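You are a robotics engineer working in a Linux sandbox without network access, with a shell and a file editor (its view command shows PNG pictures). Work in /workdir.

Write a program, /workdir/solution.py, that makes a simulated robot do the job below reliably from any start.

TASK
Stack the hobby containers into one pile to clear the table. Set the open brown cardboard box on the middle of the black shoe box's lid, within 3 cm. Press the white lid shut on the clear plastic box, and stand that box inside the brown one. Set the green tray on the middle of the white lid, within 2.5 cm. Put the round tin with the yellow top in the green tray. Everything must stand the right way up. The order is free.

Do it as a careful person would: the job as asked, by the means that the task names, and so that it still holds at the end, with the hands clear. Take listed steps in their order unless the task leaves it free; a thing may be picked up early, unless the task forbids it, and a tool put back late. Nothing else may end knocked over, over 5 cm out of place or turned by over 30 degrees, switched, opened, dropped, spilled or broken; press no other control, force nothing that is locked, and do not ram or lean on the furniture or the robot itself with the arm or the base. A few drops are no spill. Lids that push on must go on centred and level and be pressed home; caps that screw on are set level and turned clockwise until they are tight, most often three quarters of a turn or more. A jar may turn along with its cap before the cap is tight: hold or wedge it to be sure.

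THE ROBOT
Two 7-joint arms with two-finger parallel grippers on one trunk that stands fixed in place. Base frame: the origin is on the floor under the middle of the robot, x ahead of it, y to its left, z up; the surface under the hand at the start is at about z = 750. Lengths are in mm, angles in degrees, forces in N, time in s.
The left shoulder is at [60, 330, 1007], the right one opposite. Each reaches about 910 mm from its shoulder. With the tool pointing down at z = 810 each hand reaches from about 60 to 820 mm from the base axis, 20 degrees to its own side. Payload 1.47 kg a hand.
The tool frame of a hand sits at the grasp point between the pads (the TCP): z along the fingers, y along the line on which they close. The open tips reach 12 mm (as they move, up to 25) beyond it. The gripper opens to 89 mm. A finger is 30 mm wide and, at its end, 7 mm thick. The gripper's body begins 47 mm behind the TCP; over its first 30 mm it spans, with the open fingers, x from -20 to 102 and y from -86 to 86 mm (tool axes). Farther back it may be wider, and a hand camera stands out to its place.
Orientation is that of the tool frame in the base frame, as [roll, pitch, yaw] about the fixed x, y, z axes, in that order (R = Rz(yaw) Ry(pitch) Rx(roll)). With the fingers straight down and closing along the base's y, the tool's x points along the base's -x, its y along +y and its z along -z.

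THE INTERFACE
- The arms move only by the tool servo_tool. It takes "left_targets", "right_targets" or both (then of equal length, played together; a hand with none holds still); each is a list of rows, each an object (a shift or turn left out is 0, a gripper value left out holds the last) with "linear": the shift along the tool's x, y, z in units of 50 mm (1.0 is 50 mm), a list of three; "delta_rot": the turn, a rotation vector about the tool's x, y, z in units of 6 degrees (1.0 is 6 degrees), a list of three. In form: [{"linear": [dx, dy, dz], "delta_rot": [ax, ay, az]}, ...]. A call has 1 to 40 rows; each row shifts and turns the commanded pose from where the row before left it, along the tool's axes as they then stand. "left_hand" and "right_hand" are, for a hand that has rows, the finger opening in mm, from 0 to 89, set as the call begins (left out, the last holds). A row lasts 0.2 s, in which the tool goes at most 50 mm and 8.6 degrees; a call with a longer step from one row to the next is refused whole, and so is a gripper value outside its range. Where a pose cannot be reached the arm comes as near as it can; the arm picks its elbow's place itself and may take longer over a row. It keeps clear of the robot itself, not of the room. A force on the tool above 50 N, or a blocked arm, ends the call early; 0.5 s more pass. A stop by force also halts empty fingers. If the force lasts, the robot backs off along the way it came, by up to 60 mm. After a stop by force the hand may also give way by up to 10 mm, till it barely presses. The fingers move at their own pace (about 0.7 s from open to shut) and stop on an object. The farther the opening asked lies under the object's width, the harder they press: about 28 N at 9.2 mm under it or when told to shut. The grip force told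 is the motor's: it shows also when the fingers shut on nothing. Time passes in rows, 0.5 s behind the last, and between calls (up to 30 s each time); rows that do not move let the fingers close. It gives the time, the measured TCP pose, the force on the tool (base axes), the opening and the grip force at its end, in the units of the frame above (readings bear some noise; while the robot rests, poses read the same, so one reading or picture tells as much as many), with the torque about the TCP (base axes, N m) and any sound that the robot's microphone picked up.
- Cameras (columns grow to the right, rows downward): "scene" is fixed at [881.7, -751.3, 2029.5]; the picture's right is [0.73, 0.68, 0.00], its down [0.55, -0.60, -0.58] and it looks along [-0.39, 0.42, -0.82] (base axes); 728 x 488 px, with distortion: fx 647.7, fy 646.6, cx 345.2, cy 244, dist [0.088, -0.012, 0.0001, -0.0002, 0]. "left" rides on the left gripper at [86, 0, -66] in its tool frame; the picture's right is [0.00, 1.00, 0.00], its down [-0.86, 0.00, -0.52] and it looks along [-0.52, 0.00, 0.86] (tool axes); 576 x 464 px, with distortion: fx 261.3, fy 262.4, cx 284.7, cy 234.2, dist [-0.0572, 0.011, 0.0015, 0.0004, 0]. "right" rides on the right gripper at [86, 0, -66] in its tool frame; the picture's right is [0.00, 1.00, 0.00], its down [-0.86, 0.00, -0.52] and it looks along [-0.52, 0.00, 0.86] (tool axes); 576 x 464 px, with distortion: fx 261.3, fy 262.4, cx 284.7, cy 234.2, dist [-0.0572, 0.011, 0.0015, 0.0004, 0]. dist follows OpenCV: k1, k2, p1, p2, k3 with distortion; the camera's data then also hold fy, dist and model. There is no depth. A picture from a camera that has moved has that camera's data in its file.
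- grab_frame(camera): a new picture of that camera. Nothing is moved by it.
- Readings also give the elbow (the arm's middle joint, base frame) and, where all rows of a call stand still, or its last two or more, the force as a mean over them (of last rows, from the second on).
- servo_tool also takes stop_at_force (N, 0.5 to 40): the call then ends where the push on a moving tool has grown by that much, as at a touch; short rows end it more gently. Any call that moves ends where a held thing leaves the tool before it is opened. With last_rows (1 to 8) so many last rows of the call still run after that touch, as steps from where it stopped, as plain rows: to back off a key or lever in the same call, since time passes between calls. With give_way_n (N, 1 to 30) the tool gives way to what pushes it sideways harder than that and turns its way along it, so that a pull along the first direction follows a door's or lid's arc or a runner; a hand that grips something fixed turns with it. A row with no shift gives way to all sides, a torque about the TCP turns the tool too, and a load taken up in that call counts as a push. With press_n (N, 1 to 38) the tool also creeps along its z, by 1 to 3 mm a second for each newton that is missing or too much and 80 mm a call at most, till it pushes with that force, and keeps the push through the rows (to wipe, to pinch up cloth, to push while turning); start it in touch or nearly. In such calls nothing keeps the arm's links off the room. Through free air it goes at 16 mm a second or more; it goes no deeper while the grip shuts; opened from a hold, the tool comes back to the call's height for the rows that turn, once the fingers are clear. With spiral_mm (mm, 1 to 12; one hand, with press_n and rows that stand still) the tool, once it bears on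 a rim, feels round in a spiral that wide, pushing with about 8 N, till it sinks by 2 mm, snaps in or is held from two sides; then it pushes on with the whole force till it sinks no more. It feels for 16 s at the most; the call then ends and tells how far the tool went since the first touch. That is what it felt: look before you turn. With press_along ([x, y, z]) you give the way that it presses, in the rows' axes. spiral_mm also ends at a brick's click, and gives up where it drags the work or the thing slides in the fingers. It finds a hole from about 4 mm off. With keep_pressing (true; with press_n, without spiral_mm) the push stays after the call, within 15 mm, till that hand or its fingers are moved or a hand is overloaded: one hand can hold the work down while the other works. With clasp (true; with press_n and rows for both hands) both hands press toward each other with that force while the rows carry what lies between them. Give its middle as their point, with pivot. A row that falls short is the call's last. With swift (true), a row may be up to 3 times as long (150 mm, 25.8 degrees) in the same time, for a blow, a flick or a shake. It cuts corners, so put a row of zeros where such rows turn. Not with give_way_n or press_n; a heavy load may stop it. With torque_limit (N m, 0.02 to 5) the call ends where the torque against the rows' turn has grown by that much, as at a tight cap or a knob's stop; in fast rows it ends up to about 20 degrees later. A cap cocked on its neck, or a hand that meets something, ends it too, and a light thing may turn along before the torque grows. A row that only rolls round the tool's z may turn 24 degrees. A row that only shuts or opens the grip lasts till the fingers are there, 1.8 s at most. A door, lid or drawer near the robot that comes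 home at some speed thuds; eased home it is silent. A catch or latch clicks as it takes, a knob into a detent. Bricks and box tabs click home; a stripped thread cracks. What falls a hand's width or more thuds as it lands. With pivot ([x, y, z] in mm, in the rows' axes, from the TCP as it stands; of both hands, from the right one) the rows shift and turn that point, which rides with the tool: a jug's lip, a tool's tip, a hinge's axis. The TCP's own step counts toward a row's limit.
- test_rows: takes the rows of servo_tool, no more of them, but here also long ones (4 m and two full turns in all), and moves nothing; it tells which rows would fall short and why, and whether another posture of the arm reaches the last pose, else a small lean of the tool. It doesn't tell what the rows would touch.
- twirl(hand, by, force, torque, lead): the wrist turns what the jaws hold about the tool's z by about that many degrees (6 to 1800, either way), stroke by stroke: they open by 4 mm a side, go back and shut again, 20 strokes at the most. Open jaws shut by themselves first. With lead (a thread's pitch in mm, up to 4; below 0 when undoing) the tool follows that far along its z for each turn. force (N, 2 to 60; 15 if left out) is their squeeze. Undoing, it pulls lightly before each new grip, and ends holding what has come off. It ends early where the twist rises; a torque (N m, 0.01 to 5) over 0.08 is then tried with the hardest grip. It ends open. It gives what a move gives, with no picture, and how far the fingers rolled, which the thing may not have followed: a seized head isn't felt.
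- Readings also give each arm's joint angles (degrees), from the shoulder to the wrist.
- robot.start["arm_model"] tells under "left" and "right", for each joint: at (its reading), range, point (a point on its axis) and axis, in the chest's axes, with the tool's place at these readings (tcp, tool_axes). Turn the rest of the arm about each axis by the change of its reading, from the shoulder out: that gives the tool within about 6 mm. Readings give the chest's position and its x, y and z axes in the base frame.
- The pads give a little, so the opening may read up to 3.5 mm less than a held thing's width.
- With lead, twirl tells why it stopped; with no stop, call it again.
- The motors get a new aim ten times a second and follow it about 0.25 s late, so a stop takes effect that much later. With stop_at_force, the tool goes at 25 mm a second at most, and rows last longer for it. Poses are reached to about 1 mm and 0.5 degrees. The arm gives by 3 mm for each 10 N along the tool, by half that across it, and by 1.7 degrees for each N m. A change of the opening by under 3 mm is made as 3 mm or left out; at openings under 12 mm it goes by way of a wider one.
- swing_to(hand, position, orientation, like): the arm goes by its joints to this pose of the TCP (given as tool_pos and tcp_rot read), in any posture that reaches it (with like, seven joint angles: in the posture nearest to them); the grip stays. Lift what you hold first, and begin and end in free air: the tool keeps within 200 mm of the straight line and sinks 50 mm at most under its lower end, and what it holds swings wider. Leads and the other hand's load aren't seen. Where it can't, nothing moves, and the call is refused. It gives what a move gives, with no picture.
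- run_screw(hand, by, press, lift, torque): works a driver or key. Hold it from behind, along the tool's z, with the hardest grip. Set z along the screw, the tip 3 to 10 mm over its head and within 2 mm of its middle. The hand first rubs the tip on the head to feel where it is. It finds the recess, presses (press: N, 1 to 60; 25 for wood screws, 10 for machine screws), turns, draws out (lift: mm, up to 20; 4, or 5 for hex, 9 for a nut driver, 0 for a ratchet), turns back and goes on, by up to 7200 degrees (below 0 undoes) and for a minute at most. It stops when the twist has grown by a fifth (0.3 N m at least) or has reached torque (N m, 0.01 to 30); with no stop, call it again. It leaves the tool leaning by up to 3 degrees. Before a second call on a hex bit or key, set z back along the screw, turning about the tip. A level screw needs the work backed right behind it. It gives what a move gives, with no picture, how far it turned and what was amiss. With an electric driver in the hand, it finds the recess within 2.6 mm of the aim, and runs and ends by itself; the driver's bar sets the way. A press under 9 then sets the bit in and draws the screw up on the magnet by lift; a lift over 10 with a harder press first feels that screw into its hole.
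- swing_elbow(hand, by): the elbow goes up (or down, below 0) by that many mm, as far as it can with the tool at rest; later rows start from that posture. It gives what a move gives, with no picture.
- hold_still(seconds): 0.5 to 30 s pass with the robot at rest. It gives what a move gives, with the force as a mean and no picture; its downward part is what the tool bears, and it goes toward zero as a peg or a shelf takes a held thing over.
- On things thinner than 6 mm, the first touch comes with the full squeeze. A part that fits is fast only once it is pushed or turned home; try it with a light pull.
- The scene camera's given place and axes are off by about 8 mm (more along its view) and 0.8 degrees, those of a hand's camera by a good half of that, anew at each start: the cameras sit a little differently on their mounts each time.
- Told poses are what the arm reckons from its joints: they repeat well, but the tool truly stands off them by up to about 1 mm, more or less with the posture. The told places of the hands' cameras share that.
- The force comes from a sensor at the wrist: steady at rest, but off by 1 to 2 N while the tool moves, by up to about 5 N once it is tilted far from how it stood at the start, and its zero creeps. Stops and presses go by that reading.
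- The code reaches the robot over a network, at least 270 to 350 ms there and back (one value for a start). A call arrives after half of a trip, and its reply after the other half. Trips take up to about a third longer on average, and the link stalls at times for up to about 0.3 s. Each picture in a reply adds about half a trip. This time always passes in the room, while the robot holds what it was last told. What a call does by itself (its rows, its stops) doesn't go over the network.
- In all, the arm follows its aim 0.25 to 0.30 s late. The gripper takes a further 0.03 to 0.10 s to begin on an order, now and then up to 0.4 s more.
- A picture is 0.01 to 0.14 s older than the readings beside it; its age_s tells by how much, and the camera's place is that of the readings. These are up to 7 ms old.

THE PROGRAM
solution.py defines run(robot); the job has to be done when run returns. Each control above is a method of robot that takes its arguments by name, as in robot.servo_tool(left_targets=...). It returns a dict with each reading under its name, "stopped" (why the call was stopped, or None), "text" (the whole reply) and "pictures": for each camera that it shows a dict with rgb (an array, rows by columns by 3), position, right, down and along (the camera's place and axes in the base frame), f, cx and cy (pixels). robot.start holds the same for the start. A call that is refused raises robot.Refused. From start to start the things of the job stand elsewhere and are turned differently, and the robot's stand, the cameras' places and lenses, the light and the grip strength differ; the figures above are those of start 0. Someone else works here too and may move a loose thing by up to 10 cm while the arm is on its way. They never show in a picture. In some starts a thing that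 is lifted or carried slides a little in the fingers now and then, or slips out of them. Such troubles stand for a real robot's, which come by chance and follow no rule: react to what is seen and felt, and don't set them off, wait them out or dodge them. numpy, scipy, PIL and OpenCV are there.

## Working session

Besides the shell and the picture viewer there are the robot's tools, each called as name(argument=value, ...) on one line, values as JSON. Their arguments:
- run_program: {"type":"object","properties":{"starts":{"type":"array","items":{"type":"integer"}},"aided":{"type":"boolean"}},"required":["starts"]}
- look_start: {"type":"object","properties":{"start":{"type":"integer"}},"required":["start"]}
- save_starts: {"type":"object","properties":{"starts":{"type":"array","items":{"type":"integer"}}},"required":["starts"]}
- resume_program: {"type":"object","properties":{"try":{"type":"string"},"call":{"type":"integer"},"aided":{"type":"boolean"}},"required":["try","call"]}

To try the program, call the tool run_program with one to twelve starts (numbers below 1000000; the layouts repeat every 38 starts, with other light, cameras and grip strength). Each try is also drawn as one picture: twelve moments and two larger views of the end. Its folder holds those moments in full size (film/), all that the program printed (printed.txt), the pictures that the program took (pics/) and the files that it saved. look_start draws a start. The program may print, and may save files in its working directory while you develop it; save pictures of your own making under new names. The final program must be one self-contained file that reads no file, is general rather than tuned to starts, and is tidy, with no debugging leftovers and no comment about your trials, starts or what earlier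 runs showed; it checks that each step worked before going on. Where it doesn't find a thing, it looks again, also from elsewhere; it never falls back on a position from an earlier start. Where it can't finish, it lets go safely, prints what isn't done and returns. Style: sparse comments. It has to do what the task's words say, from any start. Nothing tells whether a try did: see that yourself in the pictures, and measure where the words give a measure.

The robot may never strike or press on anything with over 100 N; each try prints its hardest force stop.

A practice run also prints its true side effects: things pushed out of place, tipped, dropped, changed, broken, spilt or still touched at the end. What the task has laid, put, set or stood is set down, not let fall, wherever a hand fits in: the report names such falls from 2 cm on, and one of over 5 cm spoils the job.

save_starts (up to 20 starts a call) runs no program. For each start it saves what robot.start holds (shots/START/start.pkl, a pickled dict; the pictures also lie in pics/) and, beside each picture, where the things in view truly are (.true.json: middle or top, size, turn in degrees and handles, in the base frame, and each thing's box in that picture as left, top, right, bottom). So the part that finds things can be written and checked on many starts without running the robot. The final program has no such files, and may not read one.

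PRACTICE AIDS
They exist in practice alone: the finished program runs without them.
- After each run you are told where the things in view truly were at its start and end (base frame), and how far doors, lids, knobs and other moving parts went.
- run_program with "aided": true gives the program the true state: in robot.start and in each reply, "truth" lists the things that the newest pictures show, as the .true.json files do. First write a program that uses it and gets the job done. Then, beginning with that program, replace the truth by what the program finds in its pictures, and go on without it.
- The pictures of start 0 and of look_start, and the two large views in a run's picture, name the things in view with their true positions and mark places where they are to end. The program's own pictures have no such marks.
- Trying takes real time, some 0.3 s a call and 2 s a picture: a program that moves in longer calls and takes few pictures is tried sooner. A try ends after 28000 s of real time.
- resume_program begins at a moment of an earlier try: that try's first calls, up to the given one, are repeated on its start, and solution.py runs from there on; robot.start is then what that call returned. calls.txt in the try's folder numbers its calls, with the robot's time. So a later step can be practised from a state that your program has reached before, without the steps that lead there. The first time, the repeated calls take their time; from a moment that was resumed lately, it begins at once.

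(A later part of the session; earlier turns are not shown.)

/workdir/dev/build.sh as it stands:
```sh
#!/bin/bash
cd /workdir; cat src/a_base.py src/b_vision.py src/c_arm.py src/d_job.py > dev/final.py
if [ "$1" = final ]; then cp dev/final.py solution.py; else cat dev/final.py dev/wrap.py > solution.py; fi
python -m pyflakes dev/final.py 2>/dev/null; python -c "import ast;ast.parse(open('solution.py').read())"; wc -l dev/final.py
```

```bash
cd /workdir && dev/build.sh && wc -l src/*.py && cat src/a_base.py
```

```text
1459 dev/final.py
  351 src/a_base.py
  367 src/b_vision.py
  180 src/c_arm.py
  561 src/d_job.py
 1459 total
"""Stacks the hobby containers on the shoe box.

Things are found by fitting their outlines to the hand cameras' pictures, and are set down by touch.
Lengths are in mm, angles in degrees. A thing's frame sits at the middle of its underside.
"""
from contextlib import suppress
from dataclasses import dataclass
from functools import lru_cache
from itertools import product
from typing import Callable

import cv2
import numpy as np
from scipy.spatial.transform import Rotation

TABLE = 750.0
SAFE_Z = 1030.0
STRETCH = 635.0
FINGER_POINTS = 54
UP = np.array([0.0, 0.0, 1.0])
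STILL = [{'linear': [0, 0, 0]}]


class Unfinished(Exception):
    """The job cannot be taken further."""


class Setback(Exception):
    """A step went wrong and may be tried again."""


# ---------------------------------------------------------------- geometry

def rot(axes, degrees):
    return Rotation.from_euler(axes, degrees, degrees=True).as_matrix()


def about(axis, degrees):
    return Rotation.from_rotvec(np.multiply(axis, degrees), degrees=True).as_matrix()


def wrap(angle, period=360):
    return (angle + period / 2) % period - period / 2


def unit(angle):
    return np.array([np.cos(np.radians(angle)), np.sin(np.radians(angle)), 0.0])


def bearing(v):
    return np.degrees(np.arctan2(v[1], v[0]))


def down(way, tilt=0):
    """Fingers down, with the camera on the side of the heading `way` and the tips tilted to that side."""
    return rot('z', way) @ rot('y', -tilt) @ np.diag([1.0, -1.0, -1.0])


def heading(R):
    """The tool's turn about the vertical, leaving its lean aside."""
    return bearing((R[0, 0] - R[1, 1], R[1, 0] + R[0, 1]))


def fingertip(opening):
    return np.interp(opening, [0, 15, 25, 40, 60, 89], [24.4, 25.1, 25.2, 24.2, 21.0, 12.2])


@lru_cache
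def hand(opening):
    """Points on the fingers, then on the rest of the hand and the wrist, each with the room that it wants."""
    y, z = opening / 2, fingertip(opening)
    finger = ((0, 0), (6, 0), (12, 0), (0, 14), (13, 14), (0, 28), (14, 28), (0, 42), (18, 42))
    body = [(x, y + 26, z - 52) for x in (-10, 10)] + [(x, 52 + 0.4 * opening, -66) for x in (-8, 8)]
    body += [*product((-24, 4, 32), (0, 26, 52), [-47]), *product((-36, 36), (25, 50), (-95, -140)),
             (-56, 16, -80), (-56, 16, -122), (76, 15, -78), (100, 15, -62), (110, 15, -80), (60, 5, -105)]
    wrist = [(*(40 * unit(a))[:2], back) for a, back in product(range(0, 181, 45), (-180, -235, -290))]
    half = ([(x, y + out, z - up, 2) for x, (out, up) in product((-15, 0, 15), finger)]
            + [(*p, 9) for p in body] + [(*p, 25) for p in wrist])
    return np.array([(x, s * y, z, room) for x, y, z, room in half for s in (1, -1)])


def ring(z, length, width, radius):
    """Points round a level rectangle with rounded corners."""
    points = []
    for k, (sx, sy) in enumerate(((1, 1), (-1, 1), (-1, -1), (1, -1))):
        corner = np.array([sx * (length / 2 - radius), sy * (width / 2 - radius), z])
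        points += [corner + radius * unit(90 * k + a) for a in np.linspace(0, 90, 7 if radius else 1)]
    return np.array(points)


class Pose:
    def __init__(self, p=(0, 0, 0), R=np.eye(3)):
        self.p, self.R = np.array(p, float), R

    def __matmul__(self, other):
        if isinstance(other, Pose):
            return Pose(self @ other.p, self.R @ other.R)
        return self.p + np.asarray(other, float) @ self.R.T

    def __add__(self, shift):
        return Pose(self.p + shift, self.R)

    def inverse(self):
        return Pose(-self.p @ self.R, self.R.T)

    def back(self, distance):
        return self + -distance * self.R[:, 2]

    def at_height(self, z):
        return self + (z - self.p[2]) * UP

    def varied(self, change):
        return Pose(self.p + change[:3], about(change[3:], 1) @ self.R)

    def turned(self, angle):
        return Pose(self.p, self.R @ rot('z', angle))

    def level(self, z):
        return Pose([*self.p[:2], z], rot('z', self.yaw))

    def flipped(self, height):
        """The same place for a thing of that height, the other way up."""
        return self @ Pose(height * UP, rot('x', 180))

    def apart(self, other):
        return np.linalg.norm((self.p - other.p)[:2])

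    def angle_to(self, other):
        return np.degrees(Rotation.from_matrix(self.R.T @ other.R).magnitude())

    @property
    def yaw(self):
        return bearing(self.R[:, 0])

    @property
    def tilt(self):
        return np.degrees(np.arccos(np.clip(self.R[2, 2], -1, 1)))

    @property
    def lean(self):
        """Of a tool, from pointing straight down."""
        return 180 - self.tilt


# ---------------------------------------------------------------- the things

def share(rgb, weights):
    return rgb @ np.float32(weights) / (rgb.sum(-1) + 40)


def paleness(rgb):
    return rgb.min(-1) / 200


def greyness(rgb):
    return rgb.min(-1) / (rgb.max(-1) + 1)


def white(rgb):
    return (greyness(rgb) > 0.78) & (rgb.min(-1) > 95)


def yellow(rgb):
    """Overexposed yellow is paler."""
    return share(rgb, (0.5, 0.5, -1)) > np.where(rgb[..., 0] > 250, 0.05, 0.11)


def bare_table(rgb):
    return share(rgb, (1, 0, -1)) < -0.12


@dataclass(eq=False)
class Grasp:
    pose: Pose              # of the tool, in the thing's frame
    opening: float          # of the fingers: coming, leaving
    release: float
    gauge: tuple            # range of the opening when the thing is held
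    cost: float = 0.0
    squeeze: float = 0.0
    shallow: bool = False   # on a rim so low that the inner finger has to bear on the thing


@dataclass(eq=False)
class Thing:
    name: str
    rings: tuple            # (z, length, width, corner radius), the widest near the top first
    height: float
    tone: Callable          # grows from the surroundings into the thing
    colour: Callable        # true for its pixels
    clear: bool = False     # then that holds on the blue table only
    shiny: bool = False     # then tone and colour are those of its top, and the rest is metal
    flat: bool = True       # lies level when left to itself
    floor: float = 0.0      # height at which it bears the next thing
    cavity: tuple = ()      # heights between which it is hollow
    grasps: tuple = ()      # for taking it to the pile
    rescues: tuple = ()     # for taking it however it has fallen
    task: str = ''
    tolerance: float = 0.0  # from the middle of the thing below
    turns: tuple = (0, 180)
    pose: Pose = None
    view: object = None
    placed: bool = False    # has been set down on the pile by hand
    astray: bool = False    # may lie anywhere, any way up
    misses: int = 0         # failures to take it, in a row

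    def __post_init__(self):
        self.hull = np.vstack([ring(*r) for r in self.rings])
        self.body = np.vstack([self.hull, ring(0, *self.rings[-1][1:])])
        self.half = np.array(self.rings[0][1:3]) / 2
        self.round = self.half[0] == self.half[1]
        self.sight = max(160, 1.7 * np.linalg.norm(self.half))

    def renew(self, pose, view):
        """Takes the new pose, in that of its like-looking turns which is nearest to the old one."""
        turn = wrap(pose.yaw - self.pose.yaw) if self.pose else 0
        self.pose, self.view = pose.turned(-turn if self.round else -180 * round(turn / 180)), view

    def setback(self, what, missed=False):
        self.astray, self.placed = True, False
        self.misses += missed
        return Setback(f'the {self.name} {what}')

    @property
    def middle(self):
        return self.pose @ (self.height / 2 * UP)

    def landing(self, grasp):
        """A pose on the table from which it tips upright; failing that, onto its side; or else upside down."""
        axis = np.cross(grasp.pose.R[:, 2], -UP) + 1e-3 * grasp.pose.R[:, 1] * [1, 1, 0]
        axis /= np.linalg.norm(axis)
        foot = (ring(0, *self.rings[-1][1:]) @ np.cross(axis, UP)).max()
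        tipping = np.degrees(np.arctan2(foot, self.height / 2))
        shape = grasp.pose @ hand(grasp.release)[:, :3]
        halfway = [about(axis, 90)] if self.round else [rot('x', 118)] if self.clear else []
        for R in (*(about(axis, tilt) for tilt in np.linspace(0, tipping - 10, 9)), *halfway, about(axis, 180)):
            pose = Pose((TABLE - (self.body @ R[2]).min()) * UP - R @ (self.height / 2 * UP) * [1, 1, 0], R)
            if (pose @ grasp.pose).lean < 68 and ((pose @ shape)[:, 2] - TABLE > hand(0)[:, 3]).all():
                return pose
        return None

    def beside(self, points):
        """How far the points lie outside the thing's walls, and their heights in its frame."""
        local, corner = self.pose.inverse() @ points, self.rings[0][3]
        out, z = abs(local[:, :2]) - self.half + corner, local[:, 2]
        taper = (self.half[0] - self.rings[-1][1] / 2) * np.clip(1 - z / self.height, 0, 1)
        return np.linalg.norm(np.maximum(out, 0), axis=1) + np.minimum(out.max(1), 0) - corner + taper, z

    def distance(self, points):
        side, z = self.beside(points)
        outside = np.max([side, z - self.height, -z], 0)
        if not self.cavity:
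            return outside
        return np.maximum(outside, np.min([-side - 2, z - self.cavity[0], self.cavity[1] - z], 0))

    def hint(self, rgb):
        """True for pixels that may be the thing's, whichever way up it lies."""
        if self.shiny:
            return share(rgb, (1, 0, -1)) > -0.02
        return self.colour(rgb) | (self.clear & ~bare_table(rgb))

    def contrast(self, inside, outside):
        step = self.tone(inside) - self.tone(outside)
        if self.shiny:
            step = np.maximum(step * (self.tone(inside) > 0.2), (inside - outside)[..., 0] / 250)
        return np.clip(step / 0.1, -1, 1) * (0.2 + 0.8 * self.hint(inside))


def pinch(tips, way, tilt=0, beyond=24.5, lead=0):
    """Tool pose whose fingertips end at `tips`, or with their lower corner at that height and `lead` ahead."""
    lean = np.sin(np.radians(tilt))
    return Pose(tips + 15 * abs(lean) * UP + lead * lean * unit(way), down(way, tilt)).back(beyond)


def by_faces(tips, way):
    """The two tool poses that point along the heading `way` and close on a thing's top and underside."""
    return [Pose(tips, down(way, 90) @ rot('z', turn)).back(24.5) for turn in (90, -90)]


def walls(x, y):
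    """The middles of four walls, each with both headings that run along it."""
    return [(rot('z', 90 * k) @ [(x, y)[k % 2], 0, 0], 90 * (k + s)) for k, s in product(range(4), (1, -1))]


def make_things():
    sides, ends = (1, -1), (0, 180)
    shoe = Thing('black shoe box', ((120, 317, 199, 2), (84, 317, 199, 2), (0, 311, 191, 2)), 120,
                 lambda c: c[..., 2] / -300, lambda c: c.max(-1) < 125, floor=120)

    def box_grasps(*tilts):
        return [Grasp(pinch(p + 20 * unit(h) + 11.5 * UP, h, t), 40, 30, (0.8, 6), abs(t))
                for (p, h), t in product(walls(98, 105.5), tilts)]

    box = Thing('brown box', ((36, 200.8, 215.4, 0), (0, 200.8, 215.4, 0)), 36,
                lambda c: share(c, (1, 0, -1)), lambda c: share(c, (1, 0, -1)) > 0.08, floor=1.5, cavity=(1.5, 99),
                grasps=box_grasps(0), rescues=box_grasps(0, 25),
                task='set the brown box on the shoe box', tolerance=15, turns=(0, 90, 180, 270))

    # The clear box's wall leans outward, and only a deep pinch along it carries the box level.
    tub = Thing('clear box', ((59.5, 162.4, 90.3, 25.5), (61, 161.4, 89.3, 25.5), (0, 140, 68, 15.5)), 61,
                paleness, lambda c: (greyness(c) > 0.35) & (share(c, (1, 0, -1)) < -0.04), clear=True,
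                floor=60.5, cavity=(1.5, 199),
                grasps=[Grasp(Pose([0, s * 37.2, 34], rot('x', -6 * s) @ down(h)), 34, 30, (1.2, 7))
                        for s, h in product(sides, ends)],
                task='stand the clear box in the brown one', tolerance=25)
    tub.rescues = (
        tub.grasps
        + [Grasp(Pose([s * 77, 0, 50], rot('y', 8 * s)) @ pinch(-24 * UP, h, t, lead=18), 34, 30, (1.2, 16), 30)
           for s, h, t in product(sides, (90, 270), (0, 25, 45, -25, -45))]
        + [Grasp(Pose().flipped(61) @ pinch(38 * UP, h, t, 17), 89, 89, (64, 82), 20, 50)
           for h, t in product(ends, (0, 25, -25, 50, -50))])

    lid = Thing('white lid', ((15.5, 170.2, 98.2, 30), (17, 165.2, 93.2, 27.5), (0.5, 170.2, 98.2, 30)), 17,
                paleness, white, flat=False, floor=17, cavity=(-99, 12),
                grasps=[Grasp(pinch([0, s * 42.5, 13.5], h), 26, 20, (10, 15), shallow=True)
                        for s, h in product(sides, ends)],
                task='press the white lid shut', tolerance=30)
    lid.rescues = (
        [Grasp(pinch(p + 13.5 * UP, h), 26, 20, (10, 15), 60 * (h % 180 > 0), shallow=True)
         for p, h in walls(78.5, 42.5)]
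        + [Grasp(Pose().flipped(17) @ pinch(p + 7 * UP, h, t, lead=8), 28, 28, (1, 9))
           for (p, h), t in product(walls(84, 48), (0, 25, 45, 56, 64, -25))]
        + [Grasp(pose, 46, 46, (8, 30), 40) for p, h in walls(60, 24)[::2]
           for shift in ((0, -45, 45) if p[1] ** 2 > 1 else (0,))
           for pose in by_faces(p + [shift, 0, 8], h + 90)])

    def tray_grasps(spots, tilts, cost, lead):
        return [Grasp(pinch(p + 4.5 * UP, h, t, lead=lead), 26, 20, (0.8, 6), cost * abs(t))
                for (p, h), t in product(spots, tilts)]

    rims = walls(63.5, 43.5)
    tray = Thing('green tray', ((16, 129, 89.2, 0), (0, 129, 89.2, 0)), 16,
                 lambda c: share(c, (-1, 2, -1)), lambda c: share(c, (-1, 2, -1)) > 0.1, floor=1.5, cavity=(1.5, 99),
                 grasps=tray_grasps([(p, h) for p, h in rims if h % 180 == 0], (0, 12, 22, 32, 40), 6, -60),
                 task='set the green tray on the lid', tolerance=12)
    tray.rescues = (tray_grasps(rims, (0, 25, 45, -25), 1, 8)
                    + [Grasp(pose, 46, 46, (8, 19), 40) for p, h in walls(40, 20)[::2]
                       for pose in by_faces(p + 8 * UP, h + 90)])

    ways = range(0, 360, 15)
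    tin = Thing('round tin', ((23.7, 75.8, 75.8, 37.9),), 24,
                lambda c: share(c, (0.6, 0.6, -1.2)), yellow, shiny=True,
                grasps=[Grasp(pinch(3.5 * UP, h, t, 17), 89, 86, (71, 78), 6 * t, 60)
                        for h, t in product(ways, (0, 12, 22))],
                task='put the tin in the tray', tolerance=28, turns=(90, 270))
    tin.rescues = (
        [Grasp(side @ pinch(z * UP, h, t, 17, lead=14), 89, 89, (68, 78), 4 * z, 60)
         for side, z, h, t in product((Pose(), Pose().flipped(24)), (3.5, 11), ways, (0, 25, 45, 60, -25, -40))]
        + [Grasp(pose, 50, 50, (19, 27), 60, 10) for h in ways for pose in by_faces(12 * UP, h)])
    return shoe, box, tub, lid, tray, tin
```

```bash
cd /workdir && cat src/b_vision.py
```

```text
# ---------------------------------------------------------------- seeing

MOUNT_SLACK = (5, 5, 8, 0.5, 0.5, 0.5)
FLAT = (30, 30, 1e-3, 1e-3, 1e-3, 10)
LEVEL = (30, 30, 8, 1e-3, 1e-3, 10)
LOOSE = (30, 30, 8, 5, 5, 10)
GRASPED = (4, 3, 3, 2, 2, 1)
SLID = (3, 0.5, 4, 3, 4, 0.5)


def sample(image, uv, how=cv2.INTER_LINEAR):
    values = cv2.remap(image, uv.astype(np.float32).reshape(-1, *uv.shape[-2:]), None, how)
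    return values.reshape(uv.shape[:-1] + image.shape[2:])


class View:
    """One picture of a hand camera, brightened if it is dim. `mount` is the camera's offset from its told place."""

    def __init__(self, picture, mount, tool, opening):
        self.picture, self.mount = picture, mount
        self.rgb = cv2.GaussianBlur(picture['rgb'].astype(np.float32), (0, 0), 0.7)
        table = self.rgb[bare_table(self.rgb)][:, 2]
        self.rgb *= np.clip(175 / np.median(table), 1, 2.2) if len(table) else 1
        self.told = Pose(picture['position'], np.stack([picture[k] for k in ('right', 'down', 'along')], 1))
        self.tones = {}
        self.free = np.zeros(self.rgb.shape[:2], np.uint8)
        self.free[4:-30, 4:-4] = 1
        y, z = opening / 2, fingertip(opening)
        finger = ((y - 4, z + 4), (y + 12, z + 4), (y - 4, z - 60), (y + 20, z - 60))
        knuckle = ((y, z - 42), (y + 26, z - 42), (0, z - 80), (max(y + 26, 55), z - 80))
        for side, part in product((1, -1), (finger, knuckle)):
            self.hide(tool @ [(x, side * a, b) for x in (-18, 19) for a, b in part])

    def hide(self, points, margin=0):
        outline = cv2.convexHull(self.project(points).astype(np.int32))
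        cv2.fillConvexPoly(self.free, outline, 0)
        if margin:
            cv2.polylines(self.free, [outline], True, 0, 2 * margin)

    def rays(self, points, mount=None):
        """Undistorted image coordinates and depths."""
        camera = self.told @ Pose().varied(self.mount if mount is None else mount)
        local = (points - camera.p) @ camera.R
        depth = np.maximum(local[..., 2], 5)
        return np.clip(local[..., :2] / depth[..., None], -3, 3), depth

    def project(self, points, mount=None):
        x, y = np.moveaxis(self.rays(points, mount)[0], -1, 0)
        lens, r = self.picture, x * x + y * y
        k1, k2, p1, p2, k3 = lens['dist']
        gain = 1 + r * (k1 + r * (k2 + r * k3))
        return np.stack([(x * gain + 2 * p1 * x * y + p2 * (r + 2 * x * x)) * lens['f'] + lens['cx'],
                         (y * gain + 2 * p2 * x * y + p1 * (r + 2 * y * y)) * lens['fy'] + lens['cy']], -1)

    def tone(self, thing):
        if thing not in self.tones:
            self.tones[thing] = thing.tone(self.rgb).astype(np.float32)
        return self.tones[thing]

    def colours(self, points):
        """The pixels at those of the points that are in sight."""
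        uv = self.project(points)
        return sample(self.rgb, uv)[sample(self.free, uv, cv2.INTER_NEAREST) > 0]

    def edges(self, thing, pose, reach, mount=None):
        """Searches across the thing's expected outline, `reach` pixels each way, for its edge.

        Gives the outline's points that are in sight (in the thing's frame), where their edges are seen,
        the normals (scaled down for near points) and whether the edge is distinct.
        """
        corners = cv2.convexHull(self.rays(pose @ thing.hull, mount)[0].astype(np.float32), returnPoints=False)
        loop = thing.hull[np.append(corners, corners[0])]
        length = np.r_[0, np.cumsum(np.linalg.norm(np.diff(loop, axis=0), axis=1))]
        stations = (np.arange(160) + 0.5) / 160 * length[-1]
        points, ahead = (np.stack([np.interp(stations + d, length, c) for c in loop.T], 1) for d in (0, 0.3))
        uv = self.project(pose @ points, mount)
        along = self.project(pose @ ahead, mount) - uv
        along /= np.linalg.norm(along, axis=1, keepdims=True) + 1e-9
        scale = np.maximum(1, 200 / self.rays(pose @ points, mount)[1])[:, None]
        across = along[:, ::-1] * [1, -1] * scale
        steps = np.arange(-reach - 3, reach + 3.1, 0.5)
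        lines = uv[:, None] + steps[:, None] * across[:, None]
        seen = sample(self.free, lines[:, ::3], cv2.INTER_NEAREST).all(1)
        profile = np.mean([sample(self.tone(thing), lines + d * along[:, None]) for d in (-1.2, 0, 1.2)], 0)
        drop, steps = profile[:, :-6] - profile[:, 6:], steps[3:-3]
        row = np.arange(len(drop))
        best = np.argmax((drop * np.exp(-0.6 * (steps / reach) ** 2))[:, 2:-2], 1) + 2
        best += (drop[row, best + 1] > drop[row, best]).astype(int) - (drop[row, best - 1] > drop[row, best])
        a, b, c = (drop[row, best + k] for k in (-1, 0, 1))
        offset = steps[best] + 0.5 * np.clip((a - c) / np.minimum(2 * (a - 2 * b + c), -1e-6), -0.5, 0.5)
        return points[seen], (uv + offset[:, None] * across)[seen], (across / scale ** 2)[seen], b[seen] > 0.04

    def misfit(self, pose, edges, mount=None):
        points, uv, normals, _ = edges
        return ((self.project(pose @ points, mount) - uv) * normals).sum(1)

    def match(self, thing, pose):
        """How well the picture bears out the pose, from 0 to 1. It must be pinned along both axes."""
        edges = self.edges(thing, pose, 4)
        points, distinct = edges[0], edges[3]
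        if len(points) < 20:
            return 0.0
        hits = distinct & (abs(self.misfit(pose, edges)) < 1.5)
        beyond = abs(points[:, :2]) - thing.half
        for axis in (0, 1):
            sides = [(beyond.argmax(1) == axis) & (points[:, axis] * s > 0) for s in (1, -1)]
            if max(hits[side].sum() / (side.sum() + 2) for side in sides) < 0.45:
                return 0.0
        return hits.mean() * min(1.0, 0.7 + len(points) / 400)

    def plausible(self, thing, pose, expected=False):
        """Whether the colours fit inside the outline and, for a thing found anew on the table, around it."""
        grid = [(x * thing.half[0], y * thing.half[1], thing.height)
                for x, y in product(np.linspace(-0.7, 0.7, 9), repeat=2)]
        inside = self.colours(pose @ grid)
        coloured = len(inside) < 8 or thing.colour(inside).mean() > (0.3 if thing.clear else 0.65)
        if pose.p[2] > TABLE + 50:
            return coloured or thing.clear
        around = self.colours(pose @ ring(thing.height, *(2 * thing.half + 40), thing.half.min()))
        return coloured and (expected or bare_table(around).sum() > 0.27 * len(around))

    def shows_table(self, points):
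        """True for points behind which the bare table is seen, so that nothing can be there."""
        uv = self.project(points)
        return bare_table(sample(self.rgb, uv)) & (sample(self.free, uv, cv2.INTER_NEAREST) > 0)

    def outlines(self, hulls, count=48):
        """Pixels round the outline of each of many sets of points, and the outward normals there."""
        uv = self.project(hulls).astype(np.float32)
        compass = np.float32([unit(a)[:2] for a in range(0, 361, 15)])
        loop = np.take_along_axis(uv, (uv @ compass.T).argmax(1)[..., None], 1)
        length = np.cumsum(np.linalg.norm(np.diff(loop, axis=1, prepend=loop[:, :1]), axis=2) + 1e-3, 1)
        lap = 2 * np.arange(len(loop))[:, None]
        known, wanted = (lap + length / length[:, -1:]).ravel(), lap + (np.arange(count) + 0.5) / count
        here, ahead = (np.dstack([np.interp(wanted + d, known, loop[..., k].ravel()) for k in (0, 1)])
                       for d in (0, 0.002))
        along = (ahead - here) / (np.linalg.norm(ahead - here, axis=2, keepdims=True) + 1e-9)
        return here, along[..., ::-1] * [1, -1]

    def candidates(self, thing, area, count=4, cell=4.0):
        """Likely level poses in an area (middle, half sizes), by a template search in the view from above."""
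        (x, y, z), (dx, dy) = area
        xs, ys = np.arange(x - dx, x + dx, cell), np.arange(y - dy, y + dy, cell)
        grid = np.dstack([*np.meshgrid(xs, ys), np.full((len(ys), len(xs)), z + thing.height)])
        uv = self.project(grid)
        free = cv2.erode(sample(self.free, uv, cv2.INTER_NEAREST), np.ones((3, 3), np.uint8))
        free &= (self.rays(grid)[1] > 20) & (np.linalg.norm(grid - self.told.p, axis=2) < 800)
        tone = cv2.GaussianBlur(sample(self.tone(thing), uv), (0, 0), 0.8)
        gy, gx = np.gradient(tone)
        weight = free / np.maximum(np.hypot(gx, gy), 0.04)
        inflow = -np.gradient(gx * weight, axis=1) - np.gradient(gy * weight, axis=0)
        outline = ring(*thing.rings[0])[:, :2].astype(np.float32) / cell
        field = (inflow / cv2.arcLength(outline, True)
                 + 0.5 * free * thing.colour(sample(self.rgb, uv)) / cv2.contourArea(outline)).astype(np.float32)
        middle = int(np.linalg.norm(thing.half) / cell) + 2
        yaws = [0] if thing.round else range(0, 180, 5)
        scores = []
        for yaw in yaws:
            template = np.zeros((2 * middle + 1,) * 2, np.uint8)
            corners = (outline @ rot('z', yaw)[:2, :2].T + middle) * 16
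            cv2.fillConvexPoly(template, corners.round().astype(np.int32), 255, cv2.LINE_AA, 4)
            scores.append(cv2.filter2D(field, -1, template / np.float32(255), borderType=cv2.BORDER_CONSTANT))
        best, turn = np.max(scores, 0), np.argmax(scores, 0)
        for _ in range(count):
            j, i = np.unravel_index(best.argmax(), best.shape)
            if best[j, i] < 0.35:
                break
            pose = Pose([xs[i], ys[j], z], rot('z', yaws[turn[j, i]]))
            yield pose
            if not thing.round and thing.half.min() > 0.8 * thing.half.max():
                yield pose.turned(90)
            cv2.circle(best, (int(i), int(j)), 7, 0, -1)


def fit(thing, guess, views, slack, frame=None, start=0, calibrate=False):
    """The pose near `guess` that fits the outlines in the views; with `calibrate`, also the camera's mount.

    `slack` is the expected shift along, and turn about, the axes of `frame`.
    """
    frame = frame or Pose(guess.p)
    spread = np.array([*slack, *(MOUNT_SLACK if calibrate else ())], float)
    x = np.zeros(len(spread)) + start

    def unpack(x):
        return frame @ Pose().varied(x[:6]) @ frame.inverse() @ guess, (x[6:] if calibrate else None)

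    for reach in (14, 10, 6, 4, 3):
        edges = [view.edges(thing, unpack(x)[0], reach, unpack(x)[1]) for view in views]
        distinct = np.concatenate([e[3] for e in edges])
        if distinct.sum() < 12:
            break

        def misfit(x):
            pose, offset = unpack(x)
            return np.concatenate([view.misfit(pose, e, offset) for view, e in zip(views, edges)])[distinct]

        error = misfit(x)
        slopes = np.stack([(misfit(x + d) - error) / 0.01 for d in 0.01 * np.eye(len(x))], 1)
        step = np.zeros(len(x))
        for scale in np.geomspace(reach / 2, reach / 7, 6):
            weight = 0.45 / (1 + ((error + slopes @ step) / scale) ** 2)
            step = -np.linalg.solve(slopes.T * weight @ slopes + np.diag(spread ** -2),
                                    slopes.T @ (weight * error) + x / spread ** 2)
        x += step
    return unpack(x) if calibrate else unpack(x)[0]


def track(view, thing, guess, tool, slack):
    """The pose of a held thing, or None. A large slide is believed only if it fits clearly better."""
    score, best = 0.35, None
    for start in (np.zeros(6), *(9 * s * np.eye(6)[axis] for axis, s in product((2, 3, 4), (1, -1)))):
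        pose = fit(thing, guess, [view], slack, tool, start)
        match = view.match(thing, pose)
        if match > score + 0.15:
            score, best = match, pose
        if score > 0.7:
            break
    return best


def follow(view, thing):
    """The pose of a thing that stands level in the pile, or None."""
    pose = fit(thing, thing.pose, [view], FLAT)
    if view.match(thing, pose) > 0.5:
        return pose
    for start in view.candidates(thing, (thing.pose.p, (280, 280))):
        pose = fit(thing, start, [view], FLAT)
        if view.match(thing, pose) > 0.8 and view.plausible(thing, pose):
            return pose
    return None


def locate(view, thing, areas, guess=None, least=0.55):
    """The pose of a thing at rest in one of the areas, or None. It is level unless the picture says otherwise."""
    def judge(pose):
        pose = fit(thing, pose, [view], LOOSE)
        expected = guess is not None and pose.apart(guess) < 25
        doubt = 0.012 * max(0, pose.tilt - 4) + 0.03 * max(0, TABLE - 12 - pose.p[2])
        return view.plausible(thing, pose, expected) * (view.match(thing, pose) - doubt), pose

    score, pose = judge(guess) if guess else (0, None)
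    if score < 0.85:
        others = [judge(fit(thing, start, [view], LEVEL)) for area in areas for start in view.candidates(thing, area)]
        score, pose = max([(score, pose)] + others, key=lambda found: found[0])
    if score < least:
        return None
    z = min((middle[2] for middle, _ in areas), key=lambda z: abs(z - pose.p[2]))
    if thing.flat and abs(z - pose.p[2]) < 9:
        level = fit(thing, pose.level(z), [view], FLAT)
        if view.match(thing, level) > (0.5 if pose.tilt < 5 else score - 0.12):
            return level
    return pose


def agreement(thing, views, middles, turns, reach):
    """For many poses at once, how much contrast the views show across the outline, `reach` mm each way."""
    corners = thing.body[::1 + len(thing.body) // 40] - thing.height / 2 * UP
    hulls = middles[:, None] + corners @ turns.transpose(0, 2, 1)
    score = -0.03 * np.maximum(0, TABLE - 3 - hulls[..., 2].min(1))
    if thing.shiny:
        # Only metal that faces upward stands out; the rest mirrors the table.
        upward = turns[:, 2] @ (corners / abs(corners).max(0)).T
        top = np.take_along_axis(hulls, upward.argmax(1)[:, None, None], 1)
        hulls = np.where(upward[..., None] > -0.1, hulls, top)
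    for view in views:
        uv, normals = view.outlines(hulls)
        step = normals * np.maximum(1.2, reach * view.picture['f'] / view.rays(middles)[1])[:, None, None]
        contrast = thing.contrast(sample(view.rgb, uv - step), sample(view.rgb, uv + step))
        score += np.where(sample(view.free, uv, cv2.INTER_NEAREST), contrast, 0.2).mean(1) / len(views)
    return score


def search(thing, views, middle, spread, avoid=()):
    """The score and pose of a thing that may lie any way up, by a random search that narrows in."""
    random = np.random.default_rng(0)
    middles = middle + np.multiply(spread, random.uniform(-1, 1, (32000, 3)))
    votes = sum(thing.hint(sample(view.rgb, view.project(middles))).astype(float) for view in views)
    middles = middles[np.argsort(-(votes + 1.5 * random.random(len(votes))) * (middles[:, 2] > TABLE))[:6000]]
    angles = random.uniform(0, 360, middles.shape)
    angles[:, 1] = random.normal(random.choice([0, 0, 40, 65, 90, 115, 140, 180, 180], len(angles)), 10)
    turns = Rotation.from_euler('zxz', angles, degrees=True)
    for keep, reach in zip(np.geomspace(400, 3, 14).astype(int), np.geomspace(14, 1.2, 14)):
        brood = max(1, min(200, 3000 // len(middles)))
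        parents = np.repeat(np.arange(len(middles)), brood)
        steps = reach * random.uniform(0.2, 1.2, (len(parents), 1)) * random.normal(size=(2, len(parents), 3))
        steps[:, ::brood] = 0
        middles = middles[parents] + 0.7 * steps[0]
        turns = Rotation.from_rotvec(steps[1] / thing.half.mean()) * turns[parents]
        barred = sum(np.linalg.norm(middles - spot, axis=1) < 45 for spot in avoid)
        scores = (agreement(thing, views, middles, turns.as_matrix(), reach) - barred).reshape(-1, brood)
        best = np.argsort(-scores.max(1))[:keep]
        chosen = best * brood + scores.argmax(1)[best]
        middles, turns = middles[chosen], turns[chosen]
    return scores.max(), Pose(middles[0], turns[0].as_matrix()).back(thing.height / 2)


def shows_tabs(lid, pose, views):
    """Whether the two tabs of a lid's underside stand out above what the pose takes for its top."""
    tabs = pose @ list(product((-84.5, 84.5), np.linspace(-18, 18, 5), (20, 22, 24, 26)))
    grey = []
    for view in views:
        outline = cv2.convexHull(view.project(pose @ lid.hull).astype(np.float32))
        beyond = [cv2.pointPolygonTest(outline, uv.tolist(), True) < -1.8 for uv in view.project(tabs)]
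        white = view.colours(pose @ ring(14, 100, 50, 20))
        if any(beyond) and len(white):
            pixels = view.colours(tabs[beyond])
            grey += list((greyness(pixels) > 0.6) & (pixels.min(-1) > 0.55 * np.median(white.min(-1))))
    return sum(grey) > 0.45 * len(grey) + 2


def yellowness(tin, pose, views):
    """Above zero if the face that the pose takes for the tin's top looks yellow, below if it looks like metal."""
    face = pose @ np.vstack([ring(24, d, d, d / 2) for d in (20, 50)])
    pixels = [view.colours(face) for view in views if (pose.inverse() @ view.told.p)[2] > 50]
    return np.median(tin.tone(np.vstack(pixels))) - 0.13 if sum(map(len, pixels)) else 0.0


def relief(tray, pose, views):
    """Above zero if the face that the pose takes for the tray's open one shows its shaded walls, below if it is plain."""
    lines = pose @ np.stack([ring(16, 129 - 2 * i, 89 - 2 * i, 25 - i) for i in np.linspace(5, 21, 9)], 1)
    spreads = []
    for view in views:
        if (pose.inverse() @ view.told.p)[2] > 50:
            uv = view.project(lines)
            green = sample(view.rgb, uv)[sample(view.free, uv, cv2.INTER_NEAREST).all(1), :, 1]
            spreads += list(np.ptp(green, axis=1) / green.mean(1))
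    return np.median(spreads) - 0.12 if spreads else 0.0


class Ground:
    """A map of the table from some views: how much bare room there is, and where something unknown may stand."""

    CELL, CORNER, SHAPE = 5, np.array([150, -900]), (190, 360)

    def __init__(self, views, things):
        self.views = views
        self.spots = np.dstack([np.indices(self.SHAPE).transpose(1, 2, 0) * self.CELL + self.CORNER,
                                np.full(self.SHAPE, TABLE)])
        known = np.zeros(self.SHAPE, np.uint8)
        for thing in things:
            cv2.fillConvexPoly(known, cv2.convexHull(np.int32(self.cells(thing.pose @ thing.body)[::-1]).T), 1)
        bare = self.empty(self.spots)
        self.room = self.CELL * cv2.distanceTransform(np.uint8(bare & (known == 0)), cv2.DIST_L2, 5)
        self.unknown = ~bare & (cv2.dilate(known, np.ones((5, 5), np.uint8)) == 0)

    def cells(self, points):
        index = np.clip(((points[:, :2] - self.CORNER) / self.CELL).round(), 0, np.subtract(self.SHAPE, 1))
        return tuple(index.astype(int).T)

    def empty(self, points):
        return np.any([view.shows_table(points) for view in self.views], 0)

    def risk(self, points):
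        """Grows with the number of low points that may meet something unknown."""
        low = points[(points[:, 2] < TABLE + 110) & self.unknown[self.cells(points)]]
        return np.where(low[:, 2] < TABLE + 25, 8, 1)[~self.empty(low)].sum() if len(low) else 0

    def clearings(self, arm, count=6):
        """The roomiest bare spots within the arm's easy reach, with their radii."""
        reach = np.linalg.norm((self.spots - arm.shoulder)[..., :2], axis=2)
        merit = self.room - abs(reach - 420) * 0.3 - 2 * np.maximum(0, abs(reach - 420) - 110)
        for _ in range(count):
            best = np.unravel_index(merit.argmax(), self.SHAPE)
            yield self.spots[best], self.room[best]
            merit[np.linalg.norm(self.spots - self.spots[best], axis=2) < 60] = -1e3
```

```bash
cd /workdir && cat src/c_arm.py
```

```text
# ---------------------------------------------------------------- moving

class Arm:
    """One arm with its camera."""

    def __init__(self, robot, side):
        self.robot, self.side = robot, side
        self.sign = 1 if side == 'left' else -1
        self.shoulder = np.add(robot.start['chest position'], robot.start['arm_model'][side]['point'][0])
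        self.rest = Pose([340, self.sign * 450, 1100], down(0))
        self.mount = np.zeros(6)
        self.grasp = self.load = self.held = None
        self.cramped = False
        self.read(robot.start)

    def read(self, reply):
        self.tool = Pose(reply[self.side + '_tool_pos'], rot('xyz', reply[self.side + '_tcp_rot']))
        self.opening = reply[self.side + '_gripper_width']
        self.told = reply.get('text') or ''

    def look(self):
        picture = self.robot.grab_frame(camera=self.side)['pictures'][self.side]
        return View(picture, self.mount, self.tool, self.opening)

    def azimuth(self, pose):
        return bearing(pose.p - self.shoulder)

    def radius(self, pose):
        return np.linalg.norm((pose.p - self.shoulder)[:2])

    def twist(self, pose):
        return wrap(heading(pose.R) - self.azimuth(pose))

    def stretch(self, pose):
        """Distance from the shoulder to the nearest place that the wrist's first joint can take."""
        wrist = pose.back(247).p - self.shoulder
        along = wrist @ pose.R[:, 2]
        return np.hypot(np.linalg.norm(wrist - along * pose.R[:, 2]) - 76, along)

    def effort(self, pose):
        twist = abs(self.twist(pose))
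        return (0.3 * twist + 10 * max(0, twist - 145) + 0.2 * self.radius(pose)
                + 2 * max(0, 300 - self.radius(pose.back(247)))
                + 10 * max(0, self.stretch(pose + 30 * UP) - STRETCH + 5))

    def reachable(self, pose):
        """The pose, shifted toward or away from the shoulder as far as reach demands."""
        outward = unit(self.azimuth(pose))
        pose = pose + outward * max(0, 260 - self.radius(pose))
        while self.stretch(pose) > STRETCH and self.radius(pose) > 300:
            pose = pose + -4 * outward
        return pose

    def between(self, start, end, step, swing=8.4):
        """Poses along a straight move whose turn goes the way round that keeps the wrist within its range."""
        a, b = (self.azimuth(pose) + self.twist(pose) for pose in (start, end))
        first = rot('z', -a) @ start.R
        lean = Rotation.from_matrix(first.T @ rot('z', -b) @ end.R).as_rotvec(degrees=True)
        turn = abs(b - a) + np.linalg.norm(lean)
        count = int(np.ceil(max(1, np.linalg.norm(end.p - start.p) / step, turn / swing)))
        return [Pose(start.p + t * (end.p - start.p), rot('z', a + t * (b - a)) @ first @ about(lean, t))
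                for t in np.arange(1, count + 1) / count]

    def rows(self, poses, step, swing=8.4):
        way = [self.tool]
        for pose in poses:
            way += self.between(way[-1], pose, step, swing)
        return [{'linear': (row.p / 50).tolist(),
                 'delta_rot': (Rotation.from_matrix(row.R).as_rotvec(degrees=True) / 6).tolist()}
                for row in (start.inverse() @ end for start, end in zip(way, way[1:]))]

    def can_follow(self, poses):
        try:
            reply = self.robot.test_rows(**{self.side + '_targets': self.rows(poses, 250, 32)})
        except self.robot.Refused:
            return False
        return 'every row is in reach' in reply['text']

    def servo(self, rows, opening=None, **options):
        """Plays the rows and gives the reason if they were stopped. Notices a lost load."""
        if opening is not None:
            options[self.side + '_hand'] = float(opening)
        stop = ''
        for i in range(0, len(rows), 40):
            reply = self.robot.servo_tool(**{self.side + '_targets': rows[i:i + 40]}, **options)
            self.read(reply)
            stop = reply['stopped'] or ''
            if stop:
                break
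        if self.load and ('left the tool' in stop or self.opening < self.grasp.gauge[0]):
            raise self.unload().setback('slipped out')
        return stop

    def unload(self):
        thing, self.load = self.load, None
        thing.pose = self.tool @ self.held
        return thing

    def at(self, pose, within):
        return np.linalg.norm(self.tool.p - pose.p) < within and self.tool.angle_to(pose) < within / 2

    def move(self, *poses, step=45, opening=None):
        stop = self.servo(self.rows(poses, step) + STILL, opening)
        if not stop and not self.at(poses[-1], 3):
            stop = self.servo(self.rows(poses[-1:], 15) + STILL, stop_at_force=12)
        if stop or not self.at(poses[-1], 6):
            self.cramped = not stop
            raise Setback(f'the {self.side} arm did not get through')

    def feel(self, pose, force, step=2):
        """Goes slowly toward the pose; true if something was touched on the way."""
        return bool(self.servo(self.rows([pose], step), stop_at_force=force))

    def press(self, force):
        """Presses along the fingers; true if something snaps."""
        self.servo(STILL * 8, press_n=force)
        return 'snap' in self.told

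    def ease_off(self):
        self.servo(self.rows([self.tool.back(30)], 6) + STILL)

    def grip(self, opening):
        self.servo(STILL * 3, opening)

    def let_go(self, distance):
        """Opens the fingers if they were to hold something, and draws them back."""
        if self.load:
            self.unload()
        if self.grasp:
            self.grip(self.grasp.release)
        self.grasp = None
        self.move(self.reachable(self.tool.back(distance)), step=15)

    def route(self, start, end):
        """Poses that lead above everything on the table."""
        z = max(SAFE_Z + 1.5 * max(0, start.lean - 40, end.lean - 40), min(start.p[2], end.p[2]))
        return [self.reachable(p.at_height(z)) for p in (start, end) if p.p[2] < z and start.apart(end) > 30] + [end]

    def travel(self, pose, opening=None):
        if self.cramped:
            self.servo(self.rows([self.reachable(self.tool.at_height(max(1120, self.tool.p[2])))], 25))
            self.cramped = not self.unfold()
        self.move(*self.route(self.tool, self.reachable(pose)), opening=opening)

    @property
    def parked(self):
        return self.at(self.rest, 8)

    def park(self):
        if not self.parked:
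            self.travel(self.rest)

    def unfold(self):
        """Swings to the resting place in a posture from which the whole table can be worked."""
        try:
            self.read(self.robot.swing_to(hand=self.side, position=self.rest.p.tolist(), orientation=[180, 0, 0],
                                          like=[0, -20, 0, 110, 0, 90, 0]))
        except self.robot.Refused:
            return False
        return self.parked

    def viewpoint(self, thing, turn=0, farther=0):
        """A pose from which the camera has the whole thing in sight."""
        top = Pose(thing.middle + thing.height / 2 * UP)
        tilt = np.clip((self.radius(top) - 600) / 6, 0, 35)
        R = down(self.azimuth(top), tilt) @ rot('z', -turn)
        return self.reachable(Pose(top.p, R) @ Pose([0.45 * (thing.sight - 160), 0, -thing.sight - farther]))

    def round_about(self, middle):
        """Poses that show the surroundings of a place from three sides."""
        ways = self.azimuth(middle) + np.array([-90, 0, 90])
        return [Pose(middle.p + 110 * unit(way), down(way)).at_height(1170) for way in ways]

    def lookouts(self):
        """Poses that between them show this arm's part of the table."""
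        return [Pose([x, self.sign * y, z], down(self.sign * way, tilt)) for x, y, z, way, tilt in (
            (480, 480, 1200, 90, 0), (560, 250, 1180, 0, 25), (400, 450, 1180, 0, 0),
            (470, 150, 1180, -45, 0), (600, 480, 1150, 10, 25), (640, 150, 1130, -20, 30))]
```

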